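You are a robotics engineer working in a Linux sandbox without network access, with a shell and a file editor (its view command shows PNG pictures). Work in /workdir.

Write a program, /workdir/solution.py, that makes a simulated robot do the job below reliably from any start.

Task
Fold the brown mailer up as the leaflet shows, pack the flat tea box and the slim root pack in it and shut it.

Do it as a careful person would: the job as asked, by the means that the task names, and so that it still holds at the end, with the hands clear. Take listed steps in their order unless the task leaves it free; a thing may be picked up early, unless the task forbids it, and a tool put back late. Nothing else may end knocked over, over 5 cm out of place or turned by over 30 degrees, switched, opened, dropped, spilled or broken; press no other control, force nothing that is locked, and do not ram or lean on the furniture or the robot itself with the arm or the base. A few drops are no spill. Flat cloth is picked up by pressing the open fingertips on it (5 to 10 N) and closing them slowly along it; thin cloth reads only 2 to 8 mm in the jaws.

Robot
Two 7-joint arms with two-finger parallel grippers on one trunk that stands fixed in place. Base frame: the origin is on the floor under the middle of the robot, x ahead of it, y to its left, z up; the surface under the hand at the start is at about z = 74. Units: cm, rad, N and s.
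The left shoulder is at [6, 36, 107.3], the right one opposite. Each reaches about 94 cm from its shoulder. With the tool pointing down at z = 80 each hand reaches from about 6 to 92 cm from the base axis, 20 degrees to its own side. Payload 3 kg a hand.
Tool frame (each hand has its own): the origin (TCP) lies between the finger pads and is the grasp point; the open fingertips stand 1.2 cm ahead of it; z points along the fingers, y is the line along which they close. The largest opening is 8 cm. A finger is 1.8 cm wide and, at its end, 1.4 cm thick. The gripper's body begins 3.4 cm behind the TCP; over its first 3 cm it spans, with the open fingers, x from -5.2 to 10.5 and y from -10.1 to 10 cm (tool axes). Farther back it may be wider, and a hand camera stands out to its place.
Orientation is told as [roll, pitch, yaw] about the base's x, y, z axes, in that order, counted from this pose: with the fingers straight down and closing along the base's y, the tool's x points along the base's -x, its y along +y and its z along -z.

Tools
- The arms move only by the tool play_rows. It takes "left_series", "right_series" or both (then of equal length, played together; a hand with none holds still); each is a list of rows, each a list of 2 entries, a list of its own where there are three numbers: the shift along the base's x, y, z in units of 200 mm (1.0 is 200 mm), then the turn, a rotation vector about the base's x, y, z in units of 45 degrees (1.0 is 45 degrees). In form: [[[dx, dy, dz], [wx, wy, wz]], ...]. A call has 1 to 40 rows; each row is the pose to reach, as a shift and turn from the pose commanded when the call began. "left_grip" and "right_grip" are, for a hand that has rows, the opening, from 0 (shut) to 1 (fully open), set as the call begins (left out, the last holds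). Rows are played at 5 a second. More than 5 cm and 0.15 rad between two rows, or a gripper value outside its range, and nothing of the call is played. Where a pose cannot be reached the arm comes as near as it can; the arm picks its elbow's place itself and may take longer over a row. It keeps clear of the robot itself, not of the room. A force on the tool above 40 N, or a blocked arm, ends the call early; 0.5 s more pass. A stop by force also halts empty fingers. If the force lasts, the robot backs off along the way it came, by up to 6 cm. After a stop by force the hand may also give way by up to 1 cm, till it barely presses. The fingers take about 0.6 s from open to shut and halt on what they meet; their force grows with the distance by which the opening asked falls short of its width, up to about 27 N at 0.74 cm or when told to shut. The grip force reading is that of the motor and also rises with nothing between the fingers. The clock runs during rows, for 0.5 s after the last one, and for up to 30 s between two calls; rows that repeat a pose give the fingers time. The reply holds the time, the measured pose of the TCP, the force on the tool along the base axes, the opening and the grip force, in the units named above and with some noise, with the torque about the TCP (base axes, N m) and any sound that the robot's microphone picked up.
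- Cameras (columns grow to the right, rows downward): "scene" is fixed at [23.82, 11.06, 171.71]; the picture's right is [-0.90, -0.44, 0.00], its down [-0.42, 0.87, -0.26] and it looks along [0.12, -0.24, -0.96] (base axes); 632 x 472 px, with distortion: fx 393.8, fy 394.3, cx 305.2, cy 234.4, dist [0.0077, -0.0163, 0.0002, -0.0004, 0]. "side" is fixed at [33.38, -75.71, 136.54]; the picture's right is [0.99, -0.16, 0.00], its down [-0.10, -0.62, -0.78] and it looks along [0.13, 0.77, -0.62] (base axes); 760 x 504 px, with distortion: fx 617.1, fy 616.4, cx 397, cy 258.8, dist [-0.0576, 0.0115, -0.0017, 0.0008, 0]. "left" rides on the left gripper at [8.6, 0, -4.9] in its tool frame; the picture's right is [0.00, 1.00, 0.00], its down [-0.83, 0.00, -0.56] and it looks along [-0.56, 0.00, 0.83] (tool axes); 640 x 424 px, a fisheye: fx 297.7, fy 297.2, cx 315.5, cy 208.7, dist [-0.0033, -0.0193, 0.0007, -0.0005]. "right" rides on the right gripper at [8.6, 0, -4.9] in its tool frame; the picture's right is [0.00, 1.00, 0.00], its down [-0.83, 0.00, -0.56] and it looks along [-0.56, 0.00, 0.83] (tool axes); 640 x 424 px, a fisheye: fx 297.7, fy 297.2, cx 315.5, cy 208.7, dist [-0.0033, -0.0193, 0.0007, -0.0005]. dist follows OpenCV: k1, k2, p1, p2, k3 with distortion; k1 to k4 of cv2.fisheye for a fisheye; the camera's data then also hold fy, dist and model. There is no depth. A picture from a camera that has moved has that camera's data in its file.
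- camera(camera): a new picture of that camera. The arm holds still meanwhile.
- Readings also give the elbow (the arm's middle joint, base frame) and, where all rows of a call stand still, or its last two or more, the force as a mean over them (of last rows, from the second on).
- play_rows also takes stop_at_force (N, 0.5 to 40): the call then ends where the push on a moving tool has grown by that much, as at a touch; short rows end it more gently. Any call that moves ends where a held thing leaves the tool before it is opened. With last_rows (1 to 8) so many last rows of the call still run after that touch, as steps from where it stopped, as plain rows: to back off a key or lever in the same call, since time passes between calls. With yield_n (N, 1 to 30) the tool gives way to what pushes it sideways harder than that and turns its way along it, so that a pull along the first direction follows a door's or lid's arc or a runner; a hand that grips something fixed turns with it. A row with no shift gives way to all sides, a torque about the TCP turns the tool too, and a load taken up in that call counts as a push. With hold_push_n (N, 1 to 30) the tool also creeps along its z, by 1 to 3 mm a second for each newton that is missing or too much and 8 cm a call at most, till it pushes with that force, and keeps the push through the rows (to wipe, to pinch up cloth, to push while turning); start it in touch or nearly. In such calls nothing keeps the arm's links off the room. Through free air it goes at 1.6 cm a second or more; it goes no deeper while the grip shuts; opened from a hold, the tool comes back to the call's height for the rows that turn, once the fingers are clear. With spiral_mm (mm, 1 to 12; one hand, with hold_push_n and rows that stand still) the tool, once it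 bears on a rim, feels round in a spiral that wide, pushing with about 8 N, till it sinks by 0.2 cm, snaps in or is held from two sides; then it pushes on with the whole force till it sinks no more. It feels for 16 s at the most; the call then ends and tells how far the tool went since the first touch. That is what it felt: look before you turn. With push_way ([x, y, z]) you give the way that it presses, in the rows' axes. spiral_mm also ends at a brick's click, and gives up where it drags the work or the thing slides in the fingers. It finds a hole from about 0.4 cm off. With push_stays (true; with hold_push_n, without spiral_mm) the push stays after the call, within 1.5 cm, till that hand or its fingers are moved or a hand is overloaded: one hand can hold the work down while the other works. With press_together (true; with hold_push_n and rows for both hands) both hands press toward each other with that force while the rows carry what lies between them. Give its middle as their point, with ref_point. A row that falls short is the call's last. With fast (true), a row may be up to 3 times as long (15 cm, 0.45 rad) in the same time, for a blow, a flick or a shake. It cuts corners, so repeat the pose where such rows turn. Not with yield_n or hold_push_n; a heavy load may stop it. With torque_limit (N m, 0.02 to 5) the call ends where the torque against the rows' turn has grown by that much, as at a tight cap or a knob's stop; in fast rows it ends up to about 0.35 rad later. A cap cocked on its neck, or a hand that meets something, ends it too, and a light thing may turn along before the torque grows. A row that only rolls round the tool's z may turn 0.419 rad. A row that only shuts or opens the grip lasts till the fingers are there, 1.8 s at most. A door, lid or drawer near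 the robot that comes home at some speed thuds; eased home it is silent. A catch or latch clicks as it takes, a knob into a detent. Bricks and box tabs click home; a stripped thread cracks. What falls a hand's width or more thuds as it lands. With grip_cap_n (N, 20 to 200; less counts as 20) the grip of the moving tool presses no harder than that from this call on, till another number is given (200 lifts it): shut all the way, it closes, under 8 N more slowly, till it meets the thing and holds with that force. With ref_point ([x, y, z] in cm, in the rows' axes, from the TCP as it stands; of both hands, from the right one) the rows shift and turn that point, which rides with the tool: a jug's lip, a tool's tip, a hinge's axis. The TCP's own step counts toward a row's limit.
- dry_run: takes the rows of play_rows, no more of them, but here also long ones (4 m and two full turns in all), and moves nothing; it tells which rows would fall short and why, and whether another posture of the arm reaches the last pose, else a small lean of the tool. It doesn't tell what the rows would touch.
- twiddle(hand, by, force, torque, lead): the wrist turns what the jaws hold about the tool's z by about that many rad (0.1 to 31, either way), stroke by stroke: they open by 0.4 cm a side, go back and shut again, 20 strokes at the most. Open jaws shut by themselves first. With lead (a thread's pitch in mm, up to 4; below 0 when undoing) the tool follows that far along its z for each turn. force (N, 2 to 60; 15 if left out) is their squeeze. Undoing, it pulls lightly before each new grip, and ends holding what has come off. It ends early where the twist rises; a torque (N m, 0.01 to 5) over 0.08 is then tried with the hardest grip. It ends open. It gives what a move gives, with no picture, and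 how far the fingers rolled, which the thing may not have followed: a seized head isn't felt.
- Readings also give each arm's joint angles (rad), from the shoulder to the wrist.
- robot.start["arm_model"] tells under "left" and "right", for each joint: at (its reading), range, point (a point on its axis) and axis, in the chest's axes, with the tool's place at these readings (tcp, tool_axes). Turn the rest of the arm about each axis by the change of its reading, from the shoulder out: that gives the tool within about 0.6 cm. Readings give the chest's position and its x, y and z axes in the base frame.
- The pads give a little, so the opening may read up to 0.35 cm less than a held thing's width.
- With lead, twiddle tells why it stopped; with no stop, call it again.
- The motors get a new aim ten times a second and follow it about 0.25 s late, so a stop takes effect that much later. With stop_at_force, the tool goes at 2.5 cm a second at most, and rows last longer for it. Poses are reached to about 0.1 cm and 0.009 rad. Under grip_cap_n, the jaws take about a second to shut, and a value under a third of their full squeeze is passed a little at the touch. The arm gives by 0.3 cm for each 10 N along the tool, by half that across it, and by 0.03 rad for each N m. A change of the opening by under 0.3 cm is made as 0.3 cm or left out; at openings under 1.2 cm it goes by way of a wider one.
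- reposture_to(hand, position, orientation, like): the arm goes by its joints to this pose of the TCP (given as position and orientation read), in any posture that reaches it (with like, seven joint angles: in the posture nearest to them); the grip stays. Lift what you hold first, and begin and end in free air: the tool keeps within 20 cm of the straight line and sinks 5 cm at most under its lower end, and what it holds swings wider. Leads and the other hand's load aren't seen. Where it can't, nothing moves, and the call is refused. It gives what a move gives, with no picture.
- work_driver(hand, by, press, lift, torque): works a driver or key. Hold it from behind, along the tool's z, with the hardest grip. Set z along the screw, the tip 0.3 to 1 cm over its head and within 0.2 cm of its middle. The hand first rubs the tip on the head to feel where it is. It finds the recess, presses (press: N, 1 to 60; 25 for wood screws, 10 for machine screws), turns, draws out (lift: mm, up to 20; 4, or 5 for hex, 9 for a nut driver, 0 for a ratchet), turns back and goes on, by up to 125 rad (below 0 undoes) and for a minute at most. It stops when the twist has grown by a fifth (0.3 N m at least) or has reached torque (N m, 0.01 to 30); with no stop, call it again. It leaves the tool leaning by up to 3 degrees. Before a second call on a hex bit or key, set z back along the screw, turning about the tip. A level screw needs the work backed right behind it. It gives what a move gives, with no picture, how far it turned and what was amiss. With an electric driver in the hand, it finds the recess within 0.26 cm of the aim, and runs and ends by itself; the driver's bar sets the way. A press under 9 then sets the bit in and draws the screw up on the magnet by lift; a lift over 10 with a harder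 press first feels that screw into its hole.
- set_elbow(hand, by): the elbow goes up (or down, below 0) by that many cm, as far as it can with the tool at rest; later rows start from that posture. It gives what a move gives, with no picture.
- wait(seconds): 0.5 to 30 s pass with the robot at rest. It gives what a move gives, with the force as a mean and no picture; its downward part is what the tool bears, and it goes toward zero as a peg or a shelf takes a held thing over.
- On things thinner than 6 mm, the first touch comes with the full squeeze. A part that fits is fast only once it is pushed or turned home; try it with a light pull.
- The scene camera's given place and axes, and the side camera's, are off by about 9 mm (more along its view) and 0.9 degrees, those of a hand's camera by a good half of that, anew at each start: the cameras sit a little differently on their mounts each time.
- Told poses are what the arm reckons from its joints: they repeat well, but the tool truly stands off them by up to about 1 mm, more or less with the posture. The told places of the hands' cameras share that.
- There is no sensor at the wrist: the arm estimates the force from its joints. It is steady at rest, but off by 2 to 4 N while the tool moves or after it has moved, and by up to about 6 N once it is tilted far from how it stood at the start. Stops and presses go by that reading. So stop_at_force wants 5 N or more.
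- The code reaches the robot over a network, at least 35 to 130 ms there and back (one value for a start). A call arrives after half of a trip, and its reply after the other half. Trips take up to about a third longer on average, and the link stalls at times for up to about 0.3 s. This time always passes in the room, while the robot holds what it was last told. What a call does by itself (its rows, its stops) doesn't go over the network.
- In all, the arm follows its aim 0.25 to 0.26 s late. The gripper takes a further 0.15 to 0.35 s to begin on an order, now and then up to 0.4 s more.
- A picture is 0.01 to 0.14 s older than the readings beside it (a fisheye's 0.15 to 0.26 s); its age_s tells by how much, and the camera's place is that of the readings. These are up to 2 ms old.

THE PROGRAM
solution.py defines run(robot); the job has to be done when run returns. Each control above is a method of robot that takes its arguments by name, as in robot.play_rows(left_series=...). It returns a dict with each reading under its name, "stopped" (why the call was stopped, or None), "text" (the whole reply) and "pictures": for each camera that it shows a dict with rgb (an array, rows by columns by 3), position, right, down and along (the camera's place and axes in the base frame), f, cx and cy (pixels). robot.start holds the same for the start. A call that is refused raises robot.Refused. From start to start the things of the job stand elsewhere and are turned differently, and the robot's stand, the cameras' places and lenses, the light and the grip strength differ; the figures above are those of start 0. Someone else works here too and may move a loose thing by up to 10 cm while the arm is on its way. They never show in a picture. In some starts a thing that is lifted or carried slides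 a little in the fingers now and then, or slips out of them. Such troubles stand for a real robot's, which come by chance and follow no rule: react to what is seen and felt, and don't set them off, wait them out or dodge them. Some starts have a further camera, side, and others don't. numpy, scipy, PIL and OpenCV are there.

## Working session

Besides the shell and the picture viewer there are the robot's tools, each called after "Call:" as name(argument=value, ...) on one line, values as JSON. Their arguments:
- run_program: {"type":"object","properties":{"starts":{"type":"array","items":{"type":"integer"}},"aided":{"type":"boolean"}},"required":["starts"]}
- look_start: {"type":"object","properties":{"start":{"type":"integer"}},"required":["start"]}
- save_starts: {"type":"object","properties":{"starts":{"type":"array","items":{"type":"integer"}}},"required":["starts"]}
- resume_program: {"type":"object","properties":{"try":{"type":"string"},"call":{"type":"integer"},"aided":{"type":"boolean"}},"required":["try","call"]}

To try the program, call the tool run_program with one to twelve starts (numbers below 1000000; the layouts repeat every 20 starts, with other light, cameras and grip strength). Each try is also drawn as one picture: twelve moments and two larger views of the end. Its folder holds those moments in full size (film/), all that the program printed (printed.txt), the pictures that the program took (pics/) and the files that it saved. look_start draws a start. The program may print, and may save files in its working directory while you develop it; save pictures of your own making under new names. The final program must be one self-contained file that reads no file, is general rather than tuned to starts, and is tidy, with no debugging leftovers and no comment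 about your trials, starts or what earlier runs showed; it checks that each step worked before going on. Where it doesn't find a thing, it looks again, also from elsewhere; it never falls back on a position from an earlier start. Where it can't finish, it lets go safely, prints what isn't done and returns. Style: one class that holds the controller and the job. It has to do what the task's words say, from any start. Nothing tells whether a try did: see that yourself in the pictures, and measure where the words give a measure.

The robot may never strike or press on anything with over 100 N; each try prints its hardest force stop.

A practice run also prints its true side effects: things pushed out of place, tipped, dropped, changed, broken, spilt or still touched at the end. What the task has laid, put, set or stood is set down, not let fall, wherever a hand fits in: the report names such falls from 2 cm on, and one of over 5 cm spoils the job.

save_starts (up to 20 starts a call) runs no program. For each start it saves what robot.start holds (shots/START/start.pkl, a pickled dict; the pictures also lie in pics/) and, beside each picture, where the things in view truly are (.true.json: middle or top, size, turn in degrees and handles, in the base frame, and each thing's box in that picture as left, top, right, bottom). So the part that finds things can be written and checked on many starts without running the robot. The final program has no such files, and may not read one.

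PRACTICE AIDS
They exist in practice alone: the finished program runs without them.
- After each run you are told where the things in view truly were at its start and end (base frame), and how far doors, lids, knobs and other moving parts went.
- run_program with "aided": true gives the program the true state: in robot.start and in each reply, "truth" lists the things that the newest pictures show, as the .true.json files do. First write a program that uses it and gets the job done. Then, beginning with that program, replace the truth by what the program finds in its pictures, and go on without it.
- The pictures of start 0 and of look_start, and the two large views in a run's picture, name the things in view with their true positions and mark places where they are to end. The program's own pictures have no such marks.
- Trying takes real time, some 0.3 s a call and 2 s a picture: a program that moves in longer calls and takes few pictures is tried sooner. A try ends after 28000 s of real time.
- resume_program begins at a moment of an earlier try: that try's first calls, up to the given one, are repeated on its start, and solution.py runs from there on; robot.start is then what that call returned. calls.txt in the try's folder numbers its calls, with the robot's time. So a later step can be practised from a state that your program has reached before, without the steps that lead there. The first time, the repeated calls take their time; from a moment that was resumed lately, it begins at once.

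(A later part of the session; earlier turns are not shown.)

```bash
cd /workdir && cat src/c_vision.py
```

```text
    # ---------------------------------------------------------------- seeing

    def look(self, camera):
        return self.digest(camera, self.robot.camera(camera=camera)["pictures"][camera])

    def digest(self, camera, picture):
        """Adds to a picture its camera's pose and maps of where it shows card and bare table."""
        pose = shift(*picture["position"])
        pose[:3, :3] = np.array([picture["right"], picture["down"], picture["along"]]).T
        log = np.log(cv2.GaussianBlur(np.asarray(picture["rgb"], np.float32), (0, 0), 0.9) + 8)
        tint = log[..., ::2] - log[..., 1:2]
        if camera not in self.table_tint:
            counts = np.histogram2d(*tint.reshape(-1, 2).T, bins=200, range=[(-1, 1)] * 2)[0]
            counts = cv2.GaussianBlur(counts, (0, 0), 2)
            pairs = counts * np.roll(counts, np.rint(-100 * CARD_TINT).astype(int), (0, 1))
            self.table_tint[camera] = np.float32(np.unravel_index(pairs.argmax(), pairs.shape)) / 100 - 0.995
        tint -= self.table_tint[camera]
        tone = tint @ CARD_TINT / (CARD_TINT @ CARD_TINT)
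        foreign = (np.linalg.norm(tint - tone[..., None] * CARD_TINT, axis=2) > 0.11) | (tone > 1.6)
        return {**picture, "camera": camera, "pose": pose, "tint": tint,
                "card": np.where(foreign, 0, np.clip(tone, 0, 1)).astype(np.float32),
                "table": (np.linalg.norm(tint, axis=2) < 0.1).astype(np.float32)}

    def eye(self, view, state=None):
        """The true pose of a picture's camera: the told one, corrected for how it sits on its mount."""
        mount = [(state or self.state)[view["camera"], i] for i in range(6)]
        return view["pose"] @ shift(*mount[:3]) @ turn(*mount[3:])

    def project(self, view, points, state=None):
        x, y, z = np.moveaxis(apply(np.linalg.inv(self.eye(view, state)), points), -1, 0)
        k = view.get("dist", [0] * 5)
        if view.get("model") == "fisheye":
            radius = np.hypot(x, y) + 1e-9
            angle = np.minimum(np.arctan2(radius, z), 1.5)
            gain = angle * np.polyval([*k[3::-1], 1], angle ** 2) / radius
            u, v = x * gain, y * gain
        else:
            x, y = x / z, y / z
            r2 = x * x + y * y
            gain = np.polyval([k[4], k[1], k[0], 1], r2)
            u = x * gain + 2 * k[2] * x * y + k[3] * (r2 + 2 * x * x)
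            v = y * gain + 2 * k[3] * x * y + k[2] * (r2 + 2 * y * y)
        return np.stack([view["f"] * u + view["cx"], view.get("fy", view["f"]) * v + view["cy"]], -1)

    @staticmethod
    def sample(image, pixels):
        return cv2.remap(image, np.float32(pixels), None, cv2.INTER_LINEAR)

    def frames(self, state=None):
        """The pose of each panel."""
        state = state or self.state
        frames = {None: shift(state["x"], state["y"], HEIGHT) @ turn(z=state["yaw"])}
        for name, (parent, crease, _) in PANELS.items():
            frames[name] = frames[parent] @ crease @ turn(x=state[name])
        return frames

    def rims(self, state=None):
        """For each panel, short pieces of its outline: [piece, face, end, xyz]."""
        frames = self.frames(state)
        return [apply(frames[name], rim) for name, rim in self.rim.items()]

    @staticmethod
    def cut_up(outline):
        corners = np.array(outline, float)
        points = np.concatenate([np.linspace(a, b, int(np.linalg.norm(b - a) / 0.6) + 1, endpoint=False)
                                 for a, b in zip(corners, np.roll(corners, -1, 0))])
        pieces = np.zeros((len(points), 2, 2, 3))
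        pieces[..., :2] = np.stack([points, np.roll(points, -1, 0)], 1)[:, None]
        pieces[..., 2] = [[-0.15], [0.15]]
        return pieces

    def silhouette(self, view, state=None):
        mask = np.zeros(view["card"].shape, np.float32)
        for rim in self.rims(state):
            for face in self.project(view, rim[:, :, 0], state).swapaxes(0, 1):
                cv2.fillPoly(mask, [np.rint(face * 8).astype(np.int32, order="C")], 1, shift=3)
        return mask

    def match(self, view, reach):
        """Pairs the model's outline with the nearest borders between card and table in a picture."""
        pixels = self.project(view, np.concatenate(self.rims()))
        along = pixels[:, 0, 1] - pixels[:, 0, 0]
        normal = along[:, ::-1] * [1, -1] / (np.linalg.norm(along, axis=1, keepdims=True) + 1e-9)
        piece, normal = np.tile(np.arange(len(normal)), 2), np.concatenate([normal, -normal])
        face = np.einsum("pfc,pc->pf", pixels.mean(2)[piece], normal).argmax(1)
        middle = pixels.mean(2)[piece, face]
        free = self.sample(self.silhouette(view), middle[:, None] + normal[:, None] * [[2], [4], [6]]).max(1) < 0.3
        piece, face, middle, normal = piece[free], face[free], middle[free], normal[free]
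        steps = np.arange(-reach - 3, reach + 5)
        lines = middle[:, None] + normal[:, None] * steps[:, None]
        card, table = self.sample(view["card"], lines), self.sample(view["table"], lines)
        here, after = card[:, 3:-4], card[:, 4:-3]
        border = (here >= 0.5) & (after < 0.5) & (card[:, 1:-6] > 0.6) & (table[:, 7:] > 0.5)
        offsets = np.where(border, steps[3:-4] + (here - 0.5) / np.maximum(here - after, 1e-6), np.inf)
        offset = offsets[np.arange(len(offsets)), np.abs(offsets).argmin(1)]
        found = np.isfinite(offset)
        return piece[found], face[found], normal[found], ((middle * normal).sum(1) + offset)[found]

    def fit(self, views, doubts, reaches=(14, 9, 5, 3, 3)):
        """Fits the doubted entries of the state to the pictures."""
        names, spread = list(doubts), np.array(list(doubts.values()), float)
        prior = np.array([self.state[name] for name in names])

        def errors(state):
            points = np.concatenate(self.rims(state)).mean(2)
            return np.concatenate([(self.project(view, points[piece, face], state) * normal).sum(1) - target
                                   for view, (piece, face, normal, target) in zip(views, matches)])

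        for reach in reaches:
            matches = [self.match(view, reach) for view in views]
            values, error = np.array([self.state[name] for name in names]), errors(self.state)
            slope = np.stack([errors({**self.state, name: value + 0.01}) - error
                              for name, value in zip(names, values)], 1) / 0.01
            step = np.zeros(len(names))
            for _ in range(5):
                weighted = slope.T / (1 + ((error + slope @ step) / (reach / 3)) ** 2) ** 2 / 4
                step = -np.linalg.solve(weighted @ slope + np.diag(spread ** -2),
                                        weighted @ error + (values - prior) / spread ** 2)
            self.state.update(zip(names, values + step))

    def ground(self, view, layer, height=0.0):
        """A layer of a picture as a map of the table."""
        return self.sample(view[layer], self.project(view, GRID + [0, 0, height]))

    def search(self, view):
        """Puts the mailer's model where it covers the most card and the least table."""
        evidence = np.float32(self.ground(view, "card") > 0.6) - self.ground(view, "table")
        evidence = cv2.resize(evidence, None, fx=0.5, fy=0.5, interpolation=cv2.INTER_AREA)
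        evidence = cv2.copyMakeBorder(evidence, 70, 70, 70, 70, cv2.BORDER_CONSTANT)
        eye, best = self.eye(view)[:3, 3], []
        for yaw in self.state["yaw"] + np.arange(-180, 180, 4):
            shadow = np.zeros((141, 141), np.float32)
            for rim in self.rims({**self.state, "yaw": yaw}):
                rays = rim[:, 0, 0] - eye
                spots = (eye + rays * (HEIGHT - eye[2]) / rays[:, 2:])[:, :2] - [self.state["x"], self.state["y"]]
                cv2.fillPoly(shadow, [np.rint(spots / (2 * CELL) + 70).astype(np.int32, order="C")], 1)
            _, score, _, (column, row) = cv2.minMaxLoc(cv2.matchTemplate(evidence, shadow, cv2.TM_CCORR))
            best.append((score - shadow.sum() / 4, *GRID[2 * row, 2 * column, :2], yaw))
        self.state.update(zip(("x", "y", "yaw"), max(best)[1:]))

    def find_edge(self, bare):
        """The frame of the table's near edge on a map of bare table: x along it, y onto the table."""
        bare = cv2.morphologyEx(np.uint8(bare), cv2.MORPH_OPEN, np.ones((5, 5), np.uint8))
        rows = np.flatnonzero(bare.any(1))
        points = GRID[rows, bare[rows].argmax(1), :2] - [CELL / 2, 0]
        lines = [np.polyfit(points[[a, b], 1], points[[a, b], 0], 1)
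                 for a in range(0, len(points), 12) for b in range(a + 60, len(points), 12)]
        near = max((np.abs(np.polyval(line, points[:, 1]) - points[:, 0]) < 0.4 for line in lines), key=np.sum)
        slope, x = np.polyfit(points[near, 1], points[near, 0], 1)
        return shift(x, 0, HEIGHT) @ turn(z=-90 - np.degrees(np.arctan(slope)))

    def cover(self, views):
        """How much card and how much bare table the pictures show under the mailer's model."""
        return np.sum([[(self.silhouette(view) * (view[layer] > 0.6)).sum() for layer in ("card", "table")]
                       for view in views], 0)

    def in_sight(self, views):
        card, table = self.cover(views)
        return card > 500 + 12 * table

    def measure(self, views, folds):
        """Measures the mailer's place and shape, whether or not it has been moved or has got these folds."""
        doubts = PLACE | dict.fromkeys(["front", "back", "lid", "tuck", *folds], 10)
        before, fits = self.state, []
        for lost_in in (None, *views):
            for guess in (before | folds, before.copy()):
                self.state = guess
                if lost_in:
                    self.search(lost_in)
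                self.fit(views, doubts)
                fits.append((self.cover(views) @ [1, -1], self.state))
            self.state = max(fits, key=lambda fit: fit[0])[1]
            if self.in_sight(views):
                self.note(f"measured {len(fits)} {np.divide(*self.cover(views)[::-1]):.3f} " + " ".join(f"{self.state[fold]:.0f}" for fold in list(doubts)[3:]))
                return
        self.state = before
        raise RuntimeError("the mailer is not to be seen")

    def look_around(self):
        """Pictures of the table, each from somewhere else."""
        self.park(*SIDES)
        yield from map(self.look, ("scene", *SIDES))
        for hand, sign in SIDES.items():
            for y, yaw in ((56, 80), (24, 80), (30, -30)):
                self.settle(hand, shift(50, -y * sign, HEIGHT + 30) @ turn(z=yaw * sign) @ DOWN, step=4)
                view = self.look(hand)
                self.park(hand)
                yield view

    def overview(self, folds=None):
        """With both hands out of the way, measures the mailer and the room round it."""
        self.park(*SIDES)
        views = [self.look(camera) for camera in ("scene", *SIDES)]
        self.measure(views, folds or {})
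        self.map_room(views)

    def map_room(self, views):
        """Maps how far each spot on the table is from anything other than the mailer."""
        for view in views:
            view["clear"] = np.maximum(view["table"], cv2.dilate(self.silhouette(view), np.ones((9, 9))))
        clear = np.max([self.ground(view, "clear") for view in views], 0) > 0.5
        clear |= apply(np.linalg.inv(self.bench), GRID)[..., 1] < 1
        clear = cv2.morphologyEx(np.uint8(clear), cv2.MORPH_CLOSE, np.ones((5, 5)))
        self.room = CELL * (cv2.distanceTransform(clear, cv2.DIST_L2, 3) - cv2.distanceTransform(1 - clear, cv2.DIST_L2, 3))

    def clearest(self, way, sideways, inward, margin=2.5):
        """Shifts a way of the mailer along and onto the table, within these bounds, to keep clear of things."""
        points = np.concatenate(self.rims())[::2, 0, 0]
        points = apply(np.linalg.inv(self.box), points[points[:, 2] < HEIGHT + 2.5])

        def cost(offset):
            spots = np.array([apply(box, points) for box in way(shift(*offset))])
            room = self.sample(self.room, (spots - GRID[0, 0])[..., :2] / CELL)
            return (np.maximum(0, margin - room) ** 2).sum(1).max() + 0.02 * offset @ offset

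        return way(shift(*min((self.bench[:3, :2] @ [x, y] for x in range(-sideways, sideways + 1) for y in inward), key=cost)))

    def find_good(self, view, name):
        """The pose of a thing's top, if the picture has a free-lying patch of its size and colours.

        Both things are orange; the root pack is told by the white label across its middle.
        """
        view["clear"] = np.maximum(view["table"], cv2.dilate(self.silhouette(view), np.ones((5, 5))))
        covered = 1 - np.maximum(*(self.ground(view, "clear", height) for height in (0, THICK)))
        covered[apply(np.linalg.inv(self.bench), GRID)[..., 1] < 0.5] = 0.25
        orange = self.ground(view, "tint", THICK) @ [1, -1]
        cells = np.dstack(np.meshgrid(*[np.arange(-32, 33) * CELL] * 2))
        found = []
        for yaw in range(0, 180, 3):
            offsets = np.abs(cells @ turn(z=yaw)[:2, :2])
            outside = (offsets - np.array(GOODS[name]) / 2).max(2)
            body, ring = np.clip(0.8 - outside / CELL, 0, 1), np.clip(2 - np.abs(outside - 0.7) / CELL, 0, 1)
            middle, flanks = (cv2.filter2D(orange, -1, part / part.sum())
                              for part in (body * (np.abs(offsets[..., 0] - x) < 1) for x in (0, 3)))
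            scores = cv2.filter2D(covered, -1, body / body.sum() - ring / ring.sum())
            scores *= (flanks > 0.25) & ((middle < 0.56 * flanks) == (name == "root pack"))
            found.append((scores.max(), yaw, *GRID.reshape(-1, 3)[scores.argmax(), :2]))
        score, yaw, x, y = max(found)
        self.note(f"{name} {score:.2f} {x} {y} {yaw}")
        return shift(x, y, HEIGHT + THICK) @ turn(z=yaw) if score > 0.74 else None

    def patch(self, view, name, pose, margin=0.0):
        """The colours that a picture shows on a thing's top in this pose, at five pixels to the cm."""
        half = np.rint(5 * (np.array(GOODS[name]) / 2 - [0.6, 0.3] + margin))
        cells = np.dstack(np.meshgrid(*[np.arange(-side, side + 1) / 5 for side in half], 0))
        return cv2.GaussianBlur(self.sample(view["tint"], self.project(view, apply(pose, cells))), (0, 0), 1)

    def track(self, views, name, poses, reach=2):
        """The pose within reach of one of these in which the pictures show a thing's known top, if any."""
        found = []
        for pose in poses:
            scores = [cv2.matchTemplate(self.patch(view, name, pose, reach), self.faces[name], cv2.TM_CCOEFF_NORMED)
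                      for view in views]
            _, score, _, spot = cv2.minMaxLoc(np.mean(scores, 0))
            found.append((score, pose @ shift(*np.array(spot) / 5 - reach)))
        score, pose = max(found, key=lambda match: match[0])
        self.note(f"track {score:.2f} {(np.linalg.inv(poses[0] if len(poses) < 2 else self.box) @ pose)[:3, 3]}")
        return pose if score > 0.45 else None
```

```bash
cd /workdir && cat src/d_job.py
```

```text
    # ---------------------------------------------------------------- the flat blank

    def survey(self):
        """Finds the blank, sets the cameras right on it and finds the table's edge."""
        for view in self.look_around():
            self.search(view)
            self.fit([view], PLACE)
            if self.in_sight([view]):
                break
        else:
            raise RuntimeError("the mailer is not to be seen")
        views = [self.look(camera) for camera in ("scene", *SIDES)]
        middle = shift(*apply(self.box, [0, 4, 0])) @ turn(z=-90)
        for hand in SIDES:
            for point, camera, lean in (((2, -2, 13), 25, 0), ((3, 0, 25), -10, -15), ((12, -3, 25), -90, 0)):
                self.settle(hand, self.at(hand, point, camera, lean=lean, frame=middle))
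                views.append(self.look(hand))
            self.park(hand)
        self.fit(views, PLACE | {(camera, i): 0.8 for camera in ("scene", *SIDES) for i in range(6)}, (20, 14, 9, 5, 3, 3))
        self.bench = self.find_edge(np.max([self.ground(view, "table") for view in views[3:]], 0) > 0.5)
        self.map_room(views)

    def stage(self, sideways, depth, yaw=0):
        """A free place for the mailer in easy reach, no deeper on the table than this."""
        depth = np.clip(45 - self.bench[0, 3], 8.5, depth)
        place = self.bench @ shift(sideways, depth) @ turn(z=yaw)
        return self.clearest(lambda offset: [offset @ place], 16, (0, -1, -2) if depth > 11 else [0])[0]

    def way(self, goal):
        """Places for the mailer from here to the goal, by way of a spot with room to turn it."""
        start = self.box
        change = np.linalg.inv(start) @ goal
        yaws = np.linspace(0, np.degrees(np.arctan2(change[1, 0], change[0, 0])), 10)
        turning = [shift(*(goal - start)[:3, 3] / 2) @ start @ turn(z=yaw) for yaw in yaws]
        return self.clearest(lambda offset: [*np.linspace(start, offset @ turning[0], 4), *offset @ turning[1:-1],
                                             *np.linspace(offset @ turning[-1], goal, 4)], 16, (-2, 0, 2, 4))

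    def notch(self, hand, box, play):
        """Where the shut fingers stand on the table in the notch between a back ear and a wing."""
        level = self.at(hand, (0, 0, 0), -90, frame=self.bench)
        box = box @ np.diag([SIDES[hand], 1, 1, 1])
        normals, offsets = np.array([[0.517, 0.856], [0.774, -0.633]]), np.array([13.5, -0.18])
        reach = np.abs(normals @ box[:3, :2].T @ level[:3, :2]) @ [0.9, 1.4]
        level[:3, 3] = apply(box, [*np.linalg.solve(normals, offsets + reach + play), TIP + 0.06])
        return level

    def slide(self, goal):
        """Cages the blank between the fingers of both hands and slides it to a new place."""
        entry = {hand: self.notch(hand, self.box, 0.7) for hand in SIDES}
        self.move({hand: [shift(z=up) @ entry[hand] for up in (12, 1.2)] for hand in SIDES}, dict.fromkeys(SIDES, 0))
        self.move({hand: [entry[hand]] for hand in SIDES}, step=0.3, rest=0.2)
        way = self.way(goal)
        self.move({hand: [self.notch(hand, box, 0.25) for box in way] for hand in SIDES}, step=0.8)
        self.move({hand: [shift(z=24) @ self.aim[hand]] for hand in SIDES})
        self.box = goal

    def bring_to_edge(self):
        """Slides the blank till the rim of its front wall stands out over the table's edge."""
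        for _ in range(4):
            place = np.linalg.inv(self.bench) @ self.box
            if np.abs(apply(place, [[-5, 0, 0], [5, 0, 0]])[:, 1] - 8.5).max() < 0.85:
                return
            self.slide(self.stage(place[0, 3], 8.5))
            self.overview()
        raise RuntimeError("the blank does not come to the table's edge")

    def fold_front(self):
        """Holds the floor down and wedges the overhanging front wall up and well past upright."""
        self.bring_to_edge()
        self.near, self.far = ("right", "left") if apply(self.box, [0, -18, 0])[1] < 0 else ("left", "right")
        hand = self.far

        def finger(place, ahead):
            return self.at(hand, (-4.6, place[0] - 4.66, place[1]), 90, ahead, tool=(0.9, 0, TIP))

        def wedge(angle, ahead, under=1.8, gap=0.0):
            return finger((5.68 + gap) * unit(180 - angle) + under * unit(ahead - 90), ahead)

        def arc(angle):
            return finger(4.3 * unit(180 - angle) + [0, 0.15], np.interp(angle, [60, 120], [31, 35]))

        upright = self.at(hand, (-3, -13, 11), 60, 20)
        self.settle(hand, upright, shift(z=6) @ wedge(0, 22, gap=0.5), grip=0)
        self.press_down(self.near, self.at(self.near, (-0.5, 1.4, 1.8), -90, -34))
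        for ahead in (28, 25, 22, 20):
            trial = self.series(hand, [wedge(0, ahead, -1, 0.7), wedge(0, ahead, gap=0.7)])
            if not self.robot.dry_run(**{f"{hand}_series": trial}).get(f"{hand} hand would fall short"):
                break
        self.go(hand, wedge(0, ahead, -2, 0.4))
        self.go(hand, wedge(0, ahead, gap=0.4), wedge(0, ahead), step=0.6)
        self.go(hand, *[wedge(angle, np.interp(angle, [20, 60], [ahead, 31])) for angle in range(4, 57, 4)])
        self.note("wedged", hand)
        self.go(hand, *[arc(angle) for angle in range(64, 143, 6)], rest=4)
        self.note(f"front {ahead}", hand)
        self.go(hand, *[arc(angle) for angle in range(130, 59, -10)], shift(z=4) @ arc(60), upright)
        self.back_off(self.near, 10)
        self.park(self.near)

    def wall_grip(self, hand, angle, lean=20, height=3.9, frame=None):
        """The pinch on the front wall by which the mailer is held."""
        y, z = height * unit(180 - angle)
        return self.at(hand, (4.5, y - 4.66, z + 0.15), 0, 90 - angle, lean, frame=frame)

    def take_hold(self, hand, grip, opening=2.6):
        self.approach(hand, grip @ shift(z=-6), grip=opening)
        self.go(hand, grip, step=1.5)
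        self.pinch(hand)

    def chain(self, frame, tilt, lift, front, back, lid, tuck):
        """The pinches on front wall and tuck for a tilted and lifted floor and these folds."""
        root = np.array([-4.66, 0.15 + lift])
        headings = np.cumsum([tilt, back, lid, tuck])
        end = root + unit(headings) @ [9.32, 5.68, 8.97, 3]
        return {self.far: self.at(self.far, (2.5, *root + 3 * unit(180 - front + tilt)), 0, 90 - front + tilt, frame=frame),
                self.near: self.at(self.near, (1.5, *end), 0, headings[-1] - 90, frame=frame)}

    def bend(self, frame, hands, shapes, rest=0.4):
        poses = [self.chain(frame, *shape) for a, b in zip(shapes, shapes[1:])
                 for shape in np.linspace(a, b, int(np.abs(np.subtract(a, b)).max() / 6) + 2)[1:]]
        self.move({hand: [pose[hand] for pose in poses] for hand in hands}, rest=rest)
        self.check_pinch(*hands)

    def fold_back(self):
        """Creases tuck and lid in the air, then holds the floor down and drives the back wall up by them."""
        sign = SIDES[self.near]
        across = self.stage(-8 * sign, 16, -83 * sign)
        standing = (0, 0, self.state["front"], 0, 0, 0)
        self.take_hold(self.far, self.chain(self.box, *standing)[self.far], 4)
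        self.bend(self.box, [self.far], [standing, (0, 14, 75, 0, 0, 0)], 0)
        self.go(self.far, self.chain(across, 5, 14, 70, 0, 0, 0)[self.far], self.chain(across, 18, 16, 53, 0, 0, 0)[self.far])
        self.box = across
        offered = (15.5, 16, 50.5, 0, 0, 0)
        grip = self.chain(across, *offered)[self.near]
        self.settle(self.near, grip @ shift(z=-7))
        self.note("offer", "scene", self.near)
        self.go(self.near, grip, step=1.5)
        self.pinch(self.near)
        creased, laid = (35, 8, 88, -7, -95, 128), (0, 0.1, 78, 10, -16, 92)
        self.bend(across, SIDES, [offered, (25, 16, 50, 0, 0, -18), (33, 16, 58, -5, -20, -3), (40, 16, 70, -7, -50, 30),
                                  (40, 13, 80, -7, -85, 90), creased], 4)
        self.note("creased", "scene")
        self.bend(across, SIDES, [creased, (10, 3, 75, 0, -30, 100), laid])
        self.let_go(self.far, 3, 6)
        self.press_down(self.far, self.at(self.far, (0, -1.3, 1.8), -90, 22))
        driven, tucked = (0, 0, 70, 143, -113, 45), (0, 0, 70, 90, -125, 105)
        self.bend(across, [self.near], [laid, (0, 0, 70, 20, -32, 85), (0, 0, 70, 50, -65, 80), (0, 0, 70, 90, -90, 65),
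                                      (0, 0, 70, 120, -105, 55), driven], 4)
        self.note("driven", "scene")
        self.bend(across, [self.near], [driven, tucked], 3)
        self.bend(across, [self.near], [tucked, (0, 0, 70, 80, -70, 70)])
        self.let_go(self.near, 4, 8)
        self.rise(self.far, 10)

    def turn_square(self):
        """Takes the mailer by its front wall and turns it, lid away, to where both hands can work."""
        way = self.way(self.stage(0, 17))
        self.take_hold(self.far, self.wall_grip(self.far, 85), 3)
        self.go(self.far, *[self.wall_grip(self.far, 88, frame=box) for box in way], step=1, rest=0.4)
        self.check_pinch(self.far)
        self.box = way[-1]
        self.state["front"] = 88
        self.measure([self.look("scene"), self.look(self.near)], {})

    # ---------------------------------------------------------------- the side walls

    def fold_ear(self, hand, end):
        """Sweeps the front (-1) or back (1) ear round to well past square with the shut fingers."""
        def finger(angle, out=0.0, wide=0.0):
            radius = np.interp(angle, [0, 45, 90, 140], [3.2, 2.7, 2.8, 3.3])
            x, y = radius * unit(-angle) + (0.15 + 1.4 * abs(unit(angle)[0])) * unit(90 - angle)
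            place = 7.48 + x + out, end * (y + wide + (4.71 if end < 0 else 5.06)), np.interp(angle, [0, 45], [2, 2.7])
            ahead = np.interp(angle, [0, 30, 60, 100], [10, 22, 20, 3]) if end > 0 else 0
            lean = np.interp(angle, [35, 60, 90, 120], [28, 22, 12, 5]) if end > 0 else 7
            return self.at(hand, place, 0, ahead, lean, tool=(-0.9, 0, TIP))

        self.go(hand, shift(z=9) @ finger(0, 3, 1.6), grip=0)
        self.go(hand, finger(0, 3, 1.6), finger(0, 0, 1.6), *map(finger, (0, 15, 30, 45, *range(60, 151, 10))), step=2, rest=3)
        self.note("ear", hand)
        self.go(hand, *map(finger, (120, 105, 90, 70)), finger(70, 3), rest=0.4)
        self.note("rest", hand)
        self.state[f"{hand} {'front' if end < 0 else 'back'} ear"] = 82

    def scoop(self, hand, x, z, lean, opening, frame=None):
        """The pose with the tip of the outer finger at this place beside the side wall."""
        return self.at(hand, (x, 0, z), -90, lean=lean, tool=(0, -opening / 2, TIP), frame=frame)

    def crease_wall(self, hand, pivot):
        """Tips the mailer so that the side wall's end leaves the table, pinches it and swings the wall up."""
        holder, box = OTHER[hand], self.box
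        hold = np.linalg.inv(box) @ self.aim[holder]
        hinge = shift(-SIDES[hand] * pivot)

        def scoop(x, z, lean=50):
            return self.scoop(hand, x, z, lean, 5, np.eye(4))

        def pinched(*folds):
            x, z = unit(np.cumsum(folds)) @ [5.69, 0.69, 3.9]
            return self.at(hand, (7.84 + x, 0, 0.15 + z), -90, lean=90 - sum(folds), frame=np.eye(4))

        def both(stages, grip=None, sink=0.0, **options):
            frames = [box @ hinge @ turn(y=-SIDES[hand] * tip * 440 / (20 + pivot)) @ np.linalg.inv(hinge) for _, tip in stages]
            self.move({hand: [frame @ pose for frame, (pose, _) in zip(frames, stages)],
                       holder: [frame @ shift(z=-sink) @ hold for frame in frames]}, grip and {hand: grip}, **options)

        self.go(hand, shift(z=8) @ self.aim[hand], box @ scoop(23, 9, 38), grip=5)
        both([(scoop(23, 5, 42), 0.5), (scoop(22, -1.5), 1)])
        self.note("tipped", hand)
        both([(scoop(18.3, -1.3), 1), (scoop(16.9, 0.9), 0.9), (scoop(16.2, 2.5), 0.75)], step=1, rest=0.2)
        both([(pinched(5, 22, 13), 0.75)], 0.001, step=0.5, rest=0.8)
        self.check_pinch(hand, holder)
        both([(pinched(12, 28, 15), 0)], step=1, rest=0.2)
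        self.note("hem", hand)
        both([(pinched(*folds), 0) for folds in ((22, 24, 12), (35, 18, 10), (50, 12, 8), (70, 5, 5), (91, -3, 0))],
             sink=0.3, step=0.7, rest=4)
        self.note("up", hand)
        both([(pinched(70, 5, 3), 0), (pinched(50, 10, 5), 0)], rest=0.2)
        self.let_go(hand, 4, 4.5)
        self.note("rest", hand, "scene")

    def stand_back_wall(self, hand):
        """Draws the sagging back wall upright by its ear; the other hand then bears on both long walls."""
        holder = OTHER[hand]

        def finger(*place):
            return self.at(hand, place, 0, lean=5, tool=(0, 0, TIP))

        def span(y, z, ahead):
            return self.at(holder, (5.8, y, z), 0, ahead, 33, tool=(0.9, 0, TIP))

        self.go(hand, finger(13, 2, 14), finger(7.8, 4.2, 12), finger(7.8, 4.2, 6.3), grip=0)
        self.go(hand, finger(7.8, 4.2, 5.6), finger(7.4, 2.8, 5.5), finger(7.4, 1.7, 5.4), finger(7.4, 2.25, 5.5), step=0.3)
        self.note("drag", hand, "scene")
        self.go(holder, self.wall_grip(holder, 83))
        self.let_go(holder, 2, 4)
        self.settle(holder, span(-0.8, 7, 5), grip=8)
        self.go(holder, span(-0.8, 5.8, 5), span(0, 5.8, 5), span(0, 5.15, 1.2), step=0.2)
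        self.go(holder, rest=0.4, hold_push_n=16, push_way=[0, 0, -1], push_stays=True)
        self.go(hand, finger(7.4, 2.4, 7), finger(7.4, 2.6, 12))
        self.note("span", hand, "scene")

    def roll_wall(self, hand):
        """Rolls the side wall over the ears with the open fingers and comes down astride it."""
        self.settle(hand, self.scoop(hand, 23, 12, 25, 4), self.scoop(hand, 24, 3.2, 30, 4), grip=4)
        self.go(hand, *[self.scoop(hand, *place, 4) for place in
                        ((19, 3.2, 33), (14, 4.2, 38), (11.5, 4.6, 38), (9.5, 4.6, 38), (8.25, 3.8, 38))], step=1, rest=0.2)
        self.note("over", hand)
        self.clicked = False
        self.go(hand, self.scoop(hand, 8.1, 3.2, 16, 4), self.scoop(hand, 8.1, 2.2, 6, 4), step=0.5, rest=0.2)
        self.note("down", hand)

    def latch_wall(self, hand):
        """Draws the rolled wall's layers together, pushes its tab home and presses its top flat with the palm."""
        def bear(opening, z, x=8.0):
            self.go(hand, self.scoop(hand, x, z, 0, max(opening, 1)), grip=opening, step=0.3, rest=0.6)
            self.note(f"{opening} {z} {self.width(hand)} {self.pose(hand)[2, 3]}", hand)

        bear(2.2, 2)
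        bear(1.5, 2)
        for opening in (1.1, 0.6):
            bear(opening, 2)
            bear(opening, 1.15)
            if self.clicked:
                break
        bear(2, 1.6, 8.3)
        bear(2, 0.9, 8.3)
        self.let_go(hand, 4, 8)

    def lock_side(self, hand):
        """Folds a side's ears in and its wall over them, while the other hand holds the mailer."""
        holder, first = OTHER[hand], hand == self.near
        if first:
            self.turn_square()
        else:
            self.take_hold(holder, self.wall_grip(holder, 89, 35, 4.7), 2.2)
        if self.state[f"{hand} outer"] < 25:
            for end in (-1, 1):
                self.fold_ear(hand, end)
            self.crease_wall(hand, 20 if first else 8)
        if first:
            self.stand_back_wall(hand)
        self.roll_wall(hand)
        self.latch_wall(hand)
        self.let_go(holder, 8 if first else 2.2)
        self.park(hand)
        if not self.clicked:
            raise RuntimeError("the tab did not click home")

    # ---------------------------------------------------------------- packing and shutting

    def locate(self, name):
        """The pose of a thing's top, if it lies free on the table."""
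        for view in self.look_around():
            if (place := self.find_good(view, name)) is not None:
                return place
        return None

    def look_inside(self, name):
        """The pose of a thing's top, if it is in the mailer."""
        views = []
        for hand in SIDES:
            self.approach(hand, self.at(hand, (-1, 0, 16), 0, nod=-20))
            views.append(self.look(hand))
            self.park(hand)
        self.measure([*views, self.look("scene")], {})
        return self.track(views, name, [self.box @ shift(x, 0, z) @ turn(z=end + yaw) for x in (-4, 0, 4)
                                        for z in (2, 3.7, 5.5, 7.5) for end in (0, 180) for yaw in range(-20, 21, 10)])

    def hand_for(self, place):
        return "right" if (np.linalg.inv(self.box) @ place)[0, 3] > 0 else "left"

    def make_room(self):
        """Slides the mailer off from whatever lies close beside it."""
        goal = self.clearest(lambda offset: [offset @ self.box], 8, [0], margin=12)[0]
        hand = self.hand_for(goal)
        self.take_hold(hand, self.wall_grip(hand, 89, 35, 4.7), 2.2)
        self.go(hand, self.wall_grip(hand, 89, 35, 4.7, goal), step=0.5, rest=0.4)
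        self.let_go(hand, 2.2)
        self.box = goal
        self.overview()

    def grasp(self, hand, place):
        """The grasp across a thing, and its nod: close to the shoulder the hand has to lean away from it."""
        reach = place[:3, 3] - [6, -36 * SIDES[hand], place[2, 3]]
        yaw = np.degrees(np.arctan2(place[1, 0], place[0, 0]))
        level = turn(z=85 * SIDES[hand] + wrap(yaw - 85 * SIDES[hand], 180))
        distance = np.linalg.norm(reach)
        roll, nod, _ = np.cross([0, 0, 1], reach / distance) @ level[:3, :3] * np.clip(4 * (33 - distance), 0, 22)
        return shift(*place[:2, 3], HEIGHT + 2.05 + abs(nod) / 80) @ level @ turn(np.clip(roll, -7, 7), nod) @ DOWN, -nod

    def hinders(self, place):
        """Whether the mailer is in the way of a gripper that takes a thing from here."""
        grasp, _ = self.grasp(self.hand_for(place), place)
        points = apply(np.linalg.inv(grasp), np.concatenate(self.rims())[:, 0, 0])
        return (np.abs(points - [2.6, 0, -10]) < [8.2, 10.5, 7.5]).all(1).any()

    def grip_gently(self, hand, name, grasp):
        self.go(hand, grasp, step=0.3, stop_at_force=10)
        self.go(hand, grip=0, rest=1.6, grip_cap_n=20)
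        return abs(self.width(hand) - GOODS[name][1]) < 0.6

    def pick_up(self, hand, name, place):
        """Looks at a thing from close by and grips it across its middle; gives its pose and the hand's nod."""
        self.settle(hand, shift(z=10) @ self.grasp(hand, place)[0])
        view = self.look(hand)
        if (seen := self.find_good(view, name)) is None or np.abs(seen - place)[:3, 3].max() > 3:
            raise RuntimeError("it has been moved")
        place = seen
        face = self.faces[name] = self.patch(view, name, place)
        grasp, nod = self.grasp(hand, place)
        self.settle(hand, shift(z=10) @ grasp, shift(z=2.2) @ grasp, step=1.5)
        view = self.look(hand)
        if (seen := self.track([view], name, [place])) is None or np.abs(seen - place).max() > 1.5:
            raise RuntimeError("it has been moved")
        closer = self.patch(view, name, place)
        self.faces[name] = np.where(closer[..., 1:] < face[..., 1:] - 0.3, closer, face)  # glare is bluer than print
        if not self.grip_gently(hand, name, grasp):
            raise RuntimeError("it is not between the fingers")
        return place, nod

    def carry_in(self, name, place, level):
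        """Sets a thing down in the mailer, allowing for how far it has slid in the fingers."""
        hand = self.hand_for(place)
        place, nod = self.pick_up(hand, name, place)
        grasp = self.aim[hand]
        top = np.linalg.inv(grasp) @ place
        goal = self.at(hand, (0, 0.1, grasp[2, 3] - HEIGHT + 1.85 + 0.25 * level), 0, nod=nod)
        self.go(hand, shift(z=8) @ grasp, self.at(hand, (15, 0, 10.3), 0, nod=nod), shift(z=6) @ goal, rest=0.4, laden=True)
        if (seen := self.track([self.look(hand)], name, [self.pose(hand) @ top])) is not None:
            slid = (np.linalg.inv(self.pose(hand) @ top) @ seen)[0, 3]
            if abs(slid) > 0.5:
                goal = goal @ top @ shift(-slid) @ np.linalg.inv(top)
        self.go(hand, shift(z=5) @ goal, goal, step=0.5, rest=0.2, laden=True)
        self.note(f"low {self.width(hand)}", hand)
        self.go(hand, grip=self.width(hand) + 0.6, rest=1)
        self.rise(hand, 8, step=1)

    def lift_out(self, hand, name, y):
        """Takes a thing that leans on a side wall and lays it on the table again; False if none leans there."""
        def fingers(x, z):
            return self.at(hand, (x, y, z), 0)

        self.approach(hand, fingers(7.4, 11))
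        if not self.grip_gently(hand, name, fingers(7.4, 7.4)):
            return False
        self.go(hand, fingers(7.4, 17), fingers(24, 17), fingers(24, 11), step=1.5)
        self.go(hand, fingers(24, 2.1), step=0.3, stop_at_force=10)
        self.note("laid", hand)
        self.let_go(hand, 8)
        return True

    def pack(self, name, level):
        """Lays a thing into the mailer, on this many others, and sees that it lies there."""
        place = self.locate(name)
        if place is None or self.hinders(place):
            self.make_room()
            place = self.locate(name)
        if place is not None:
            self.carry_in(name, place, level)
        if name not in self.faces or (place := self.look_inside(name)) is None:
            raise RuntimeError("it is not to be seen")
        x, y = (np.linalg.inv(self.box) @ place)[:2, 3]
        if abs(x) > 1.2 and self.lift_out(self.hand_for(place), name, y):
            raise RuntimeError("it was caught on a wall")

    def fold_wing(self, hand):
        """Pinches a wing, rolls it up while bowing the lid down, and pushes it well past square."""
        def lid(slope):
            return self.box @ shift(0, 4.7, 5.83) @ turn(x=slope)

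        def pinched(angle, slope, nod=0, offset=(0, 0)):
            x, z = 3.7 * unit(angle) + offset
            return self.at(hand, (6.7 + x, 5.2, z), -90, lean=90 - angle, nod=nod, frame=lid(slope))

        def pushed(angle, lean, opening=4, slope=-39, nod=20):
            x, z = 3 * unit(angle) + 0.15 * unit(angle - 90)
            return self.at(hand, (6.7 + x, 5, z), -90, lean=lean, nod=nod, tool=(0.9, -opening / 2, TIP), frame=lid(slope))

        self.take_hold(OTHER[hand], self.wall_grip(OTHER[hand], 89, 35, 4.7), 2.2)
        self.settle(hand, pinched(55, 6, 0, (7, 8)), grip=5)
        self.go(hand, pinched(50, 6, 0, (6, -1.8)), pinched(45, 6, 0, (0.5, -1.8)), step=2)
        self.go(hand, pinched(45, 3), grip=0, rest=1)
        self.check_pinch(hand)
        self.go(hand, pinched(60, 0, 5), pinched(80, 0, 10), pinched(95, -10, 15), pinched(105, -25, 20),
                pinched(108, -38, 20), step=1, rest=0.2)
        self.go(hand, pushed(108, -18, 2), grip=2, rest=0.6)
        self.go(hand, pushed(110, 0), grip=4, rest=0.4)
        self.go(hand, pushed(120, 15), pushed(135, 20), pushed(148, 20), step=0.3, rest=4)
        self.note("wing", hand)
        self.go(hand, pushed(130, 20), pushed(130, 20, 4, -20, 10), pushed(120, 20, 4, 0, 0), pushed(100, 20, 4, 12, 0),
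                pushed(70, 20, 4, 10, 0), step=1, rest=0.2)
        self.back_off(hand, 6)
        self.note("rest", hand)
        self.let_go(OTHER[hand], 2.2)
        self.park(hand)

    def shut(self):
        """Holds the mailer down by a side wall, swings the lid over and steers its tuck flap in."""
        def rim(z):
            return self.at(self.far, (7.8, -0.8, z), 0, lean=52, tool=(0.9, 0, TIP))

        self.approach(self.far, rim(7), grip=4)
        self.go(self.far, rim(5.45), step=0.3, rest=0.2)
        if self.state["lid"] < 0:
            self.raise_lid(self.near)
        self.tuck_in(self.near)
        self.press_lid(self.near)
        self.rise(self.far, 2)
        self.park(self.near)

    def raise_lid(self, hand):
        def lifter(slope, out=0.0):
            by_end = slope < 60
            y, z = (9.15 + out) * unit(slope) if by_end else 7 * unit(slope) + 0.15 * unit(slope - 90)
            ahead = np.interp(slope, [70, 115], [-25, 0])
            return self.at(hand, (3, 4.7 + y, 5.83 + z), -90, ahead, tool=(0.9, 0, TIP - 2 * by_end))

        self.go(hand, lifter(5, 2.5) @ shift(z=-10), lifter(5, 2.5), grip=0)
        self.go(hand, *map(lifter, (*range(5, 111, 15), 120, 128, 135)), step=1, rest=4)
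        self.note("flip", hand, "scene")
        self.go(hand, lifter(120), lifter(105), lifter(105) @ shift(z=-6), step=1)
        self.note("rest", hand, "scene")

    def tuck_in(self, hand):
        """With one finger on the lid and one on its flap, curls the flap in and lowers the lid."""
        def straddle(slope, tuck, on_lid, on_tuck):
            corner = np.array([4.68, 5.83]) + 8.97 * unit(180 - slope)
            rear = corner + on_lid * unit(-slope) + 0.15 * unit(90 - slope)
            front = corner + on_tuck * unit(180 - slope + tuck) + 0.15 * unit(90 - slope + tuck)
            ahead = np.degrees(np.arctan2(*(rear - front)[::-1]))
            pose = self.at(hand, (2.5, *(rear + front) / 2), 0, ahead, 10, tool=(0.9, 0, TIP))
            return pose, np.linalg.norm(rear - front)

        pose, opening = straddle(66, 72, 2.3, 3)
        self.settle(hand, pose @ shift(z=-4), grip=opening + 1)
        self.go(hand, pose, step=1, rest=0.2)
        for stage in ((56, 80, 2.4, 3), (50, 95, 2.6, 2.9), (46, 106, 2.8, 2.8), (42, 115, 3.1, 2.7),
                      (33, 117, 3.6, 2.6), (24, 112, 3.9, 2.3), (15, 104, 3.9, 1.3), (7, 96, 4.2, 0.2),
                      (-1.5, 88, 4.2, -0.7)):
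            pose, opening = straddle(*stage)
            self.go(hand, pose, grip=opening, step=0.4, rest=0.4)
            self.note(f"{stage[0]}", hand, "scene")
        self.rise(hand, 2, step=0.3)

    def press_lid(self, hand):
        def finger(z):
            return self.at(hand, (1, -2.5, z), 0, lean=10, tool=(0.9, 0, TIP))

        self.go(hand, finger(8), grip=0, rest=0.6)
        self.go(hand, finger(5.4), step=0.2, rest=1)
        self.note("pressed", hand)
        self.go(hand, finger(8), step=0.3)
```

```bash
cd /workdir && cat src/e_top.py; cat dev/t2.py
```

```text
    # ---------------------------------------------------------------- the job

    def steps(self):
        """The job in the leaflet's order: each step's name, action, the folds it leaves and their tolerance."""
        yield "find the mailer", self.survey, {}, 0
        yield "stand the front wall up", self.fold_front, {"front": 80}, 15
        yield "fold the back wall and the tuck flap", self.fold_back, {"back": 75, "lid": -72, "tuck": 70}, 20
        for side in (self.near, self.far):
            folds = {f"{side} {panel}": 90 for panel in ("front ear", "back ear", "outer", "top", "inner")}
            yield f"lock the {side} wall", partial(self.lock_side, side), folds | {"front": 88, "back": 88}, 25
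        for level, name in enumerate(GOODS):
            yield f"pack the {name}", partial(self.pack, name, level), {}, 0
        for side in SIDES:
            yield f"fold the {side} wing", partial(self.fold_wing, side), {f"{side} wing": 94}, 12
        yield "shut the lid", self.shut, {"lid": 90, "tuck": 90}, 10

    def attempt(self, name, action):
        try:
            action()
        except (RuntimeError, self.robot.Refused) as trouble:
            print(f"{name}: {trouble}")
            self.note("trouble", "scene")
            return False
        return True

    def withdraw(self, hand):
        """Lets go of whatever the hand holds and backs away from it."""
        self.aim[hand] = self.pose(hand)
        if self.aim[hand][2, 3] < HEIGHT + 25:
            self.go(hand, grip=max(self.width(hand) + 0.6, 2.4), rest=0.8)
            self.back_off(hand, 8, step=1)

    def see_through(self, name, action, folds, tolerance):
        """Does a step, again if need be, till the pictures show its folds."""
        for _ in range(5):
            done = self.attempt(name, action)
            if not done:
                for hand in SIDES:
                    self.attempt("let go", partial(self.withdraw, hand))
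            if self.bench is None or not self.attempt(name, partial(self.overview, folds)):
                return False
            if done and all(abs(self.state[fold] - angle) < tolerance for fold, angle in folds.items()):
                return True
        return False

    def run(self):
        steps = self.steps()
        for step in steps:
            if not self.see_through(*step):
                print("Not done:", ", ".join(name for name, *_ in (step, *steps)))
                return
        print("The mailer is folded, packed and shut.")


def run(robot):
    MailerPacker(robot).run()
def trial(d):
    d.tries=1
    d.rest_of_job()
```

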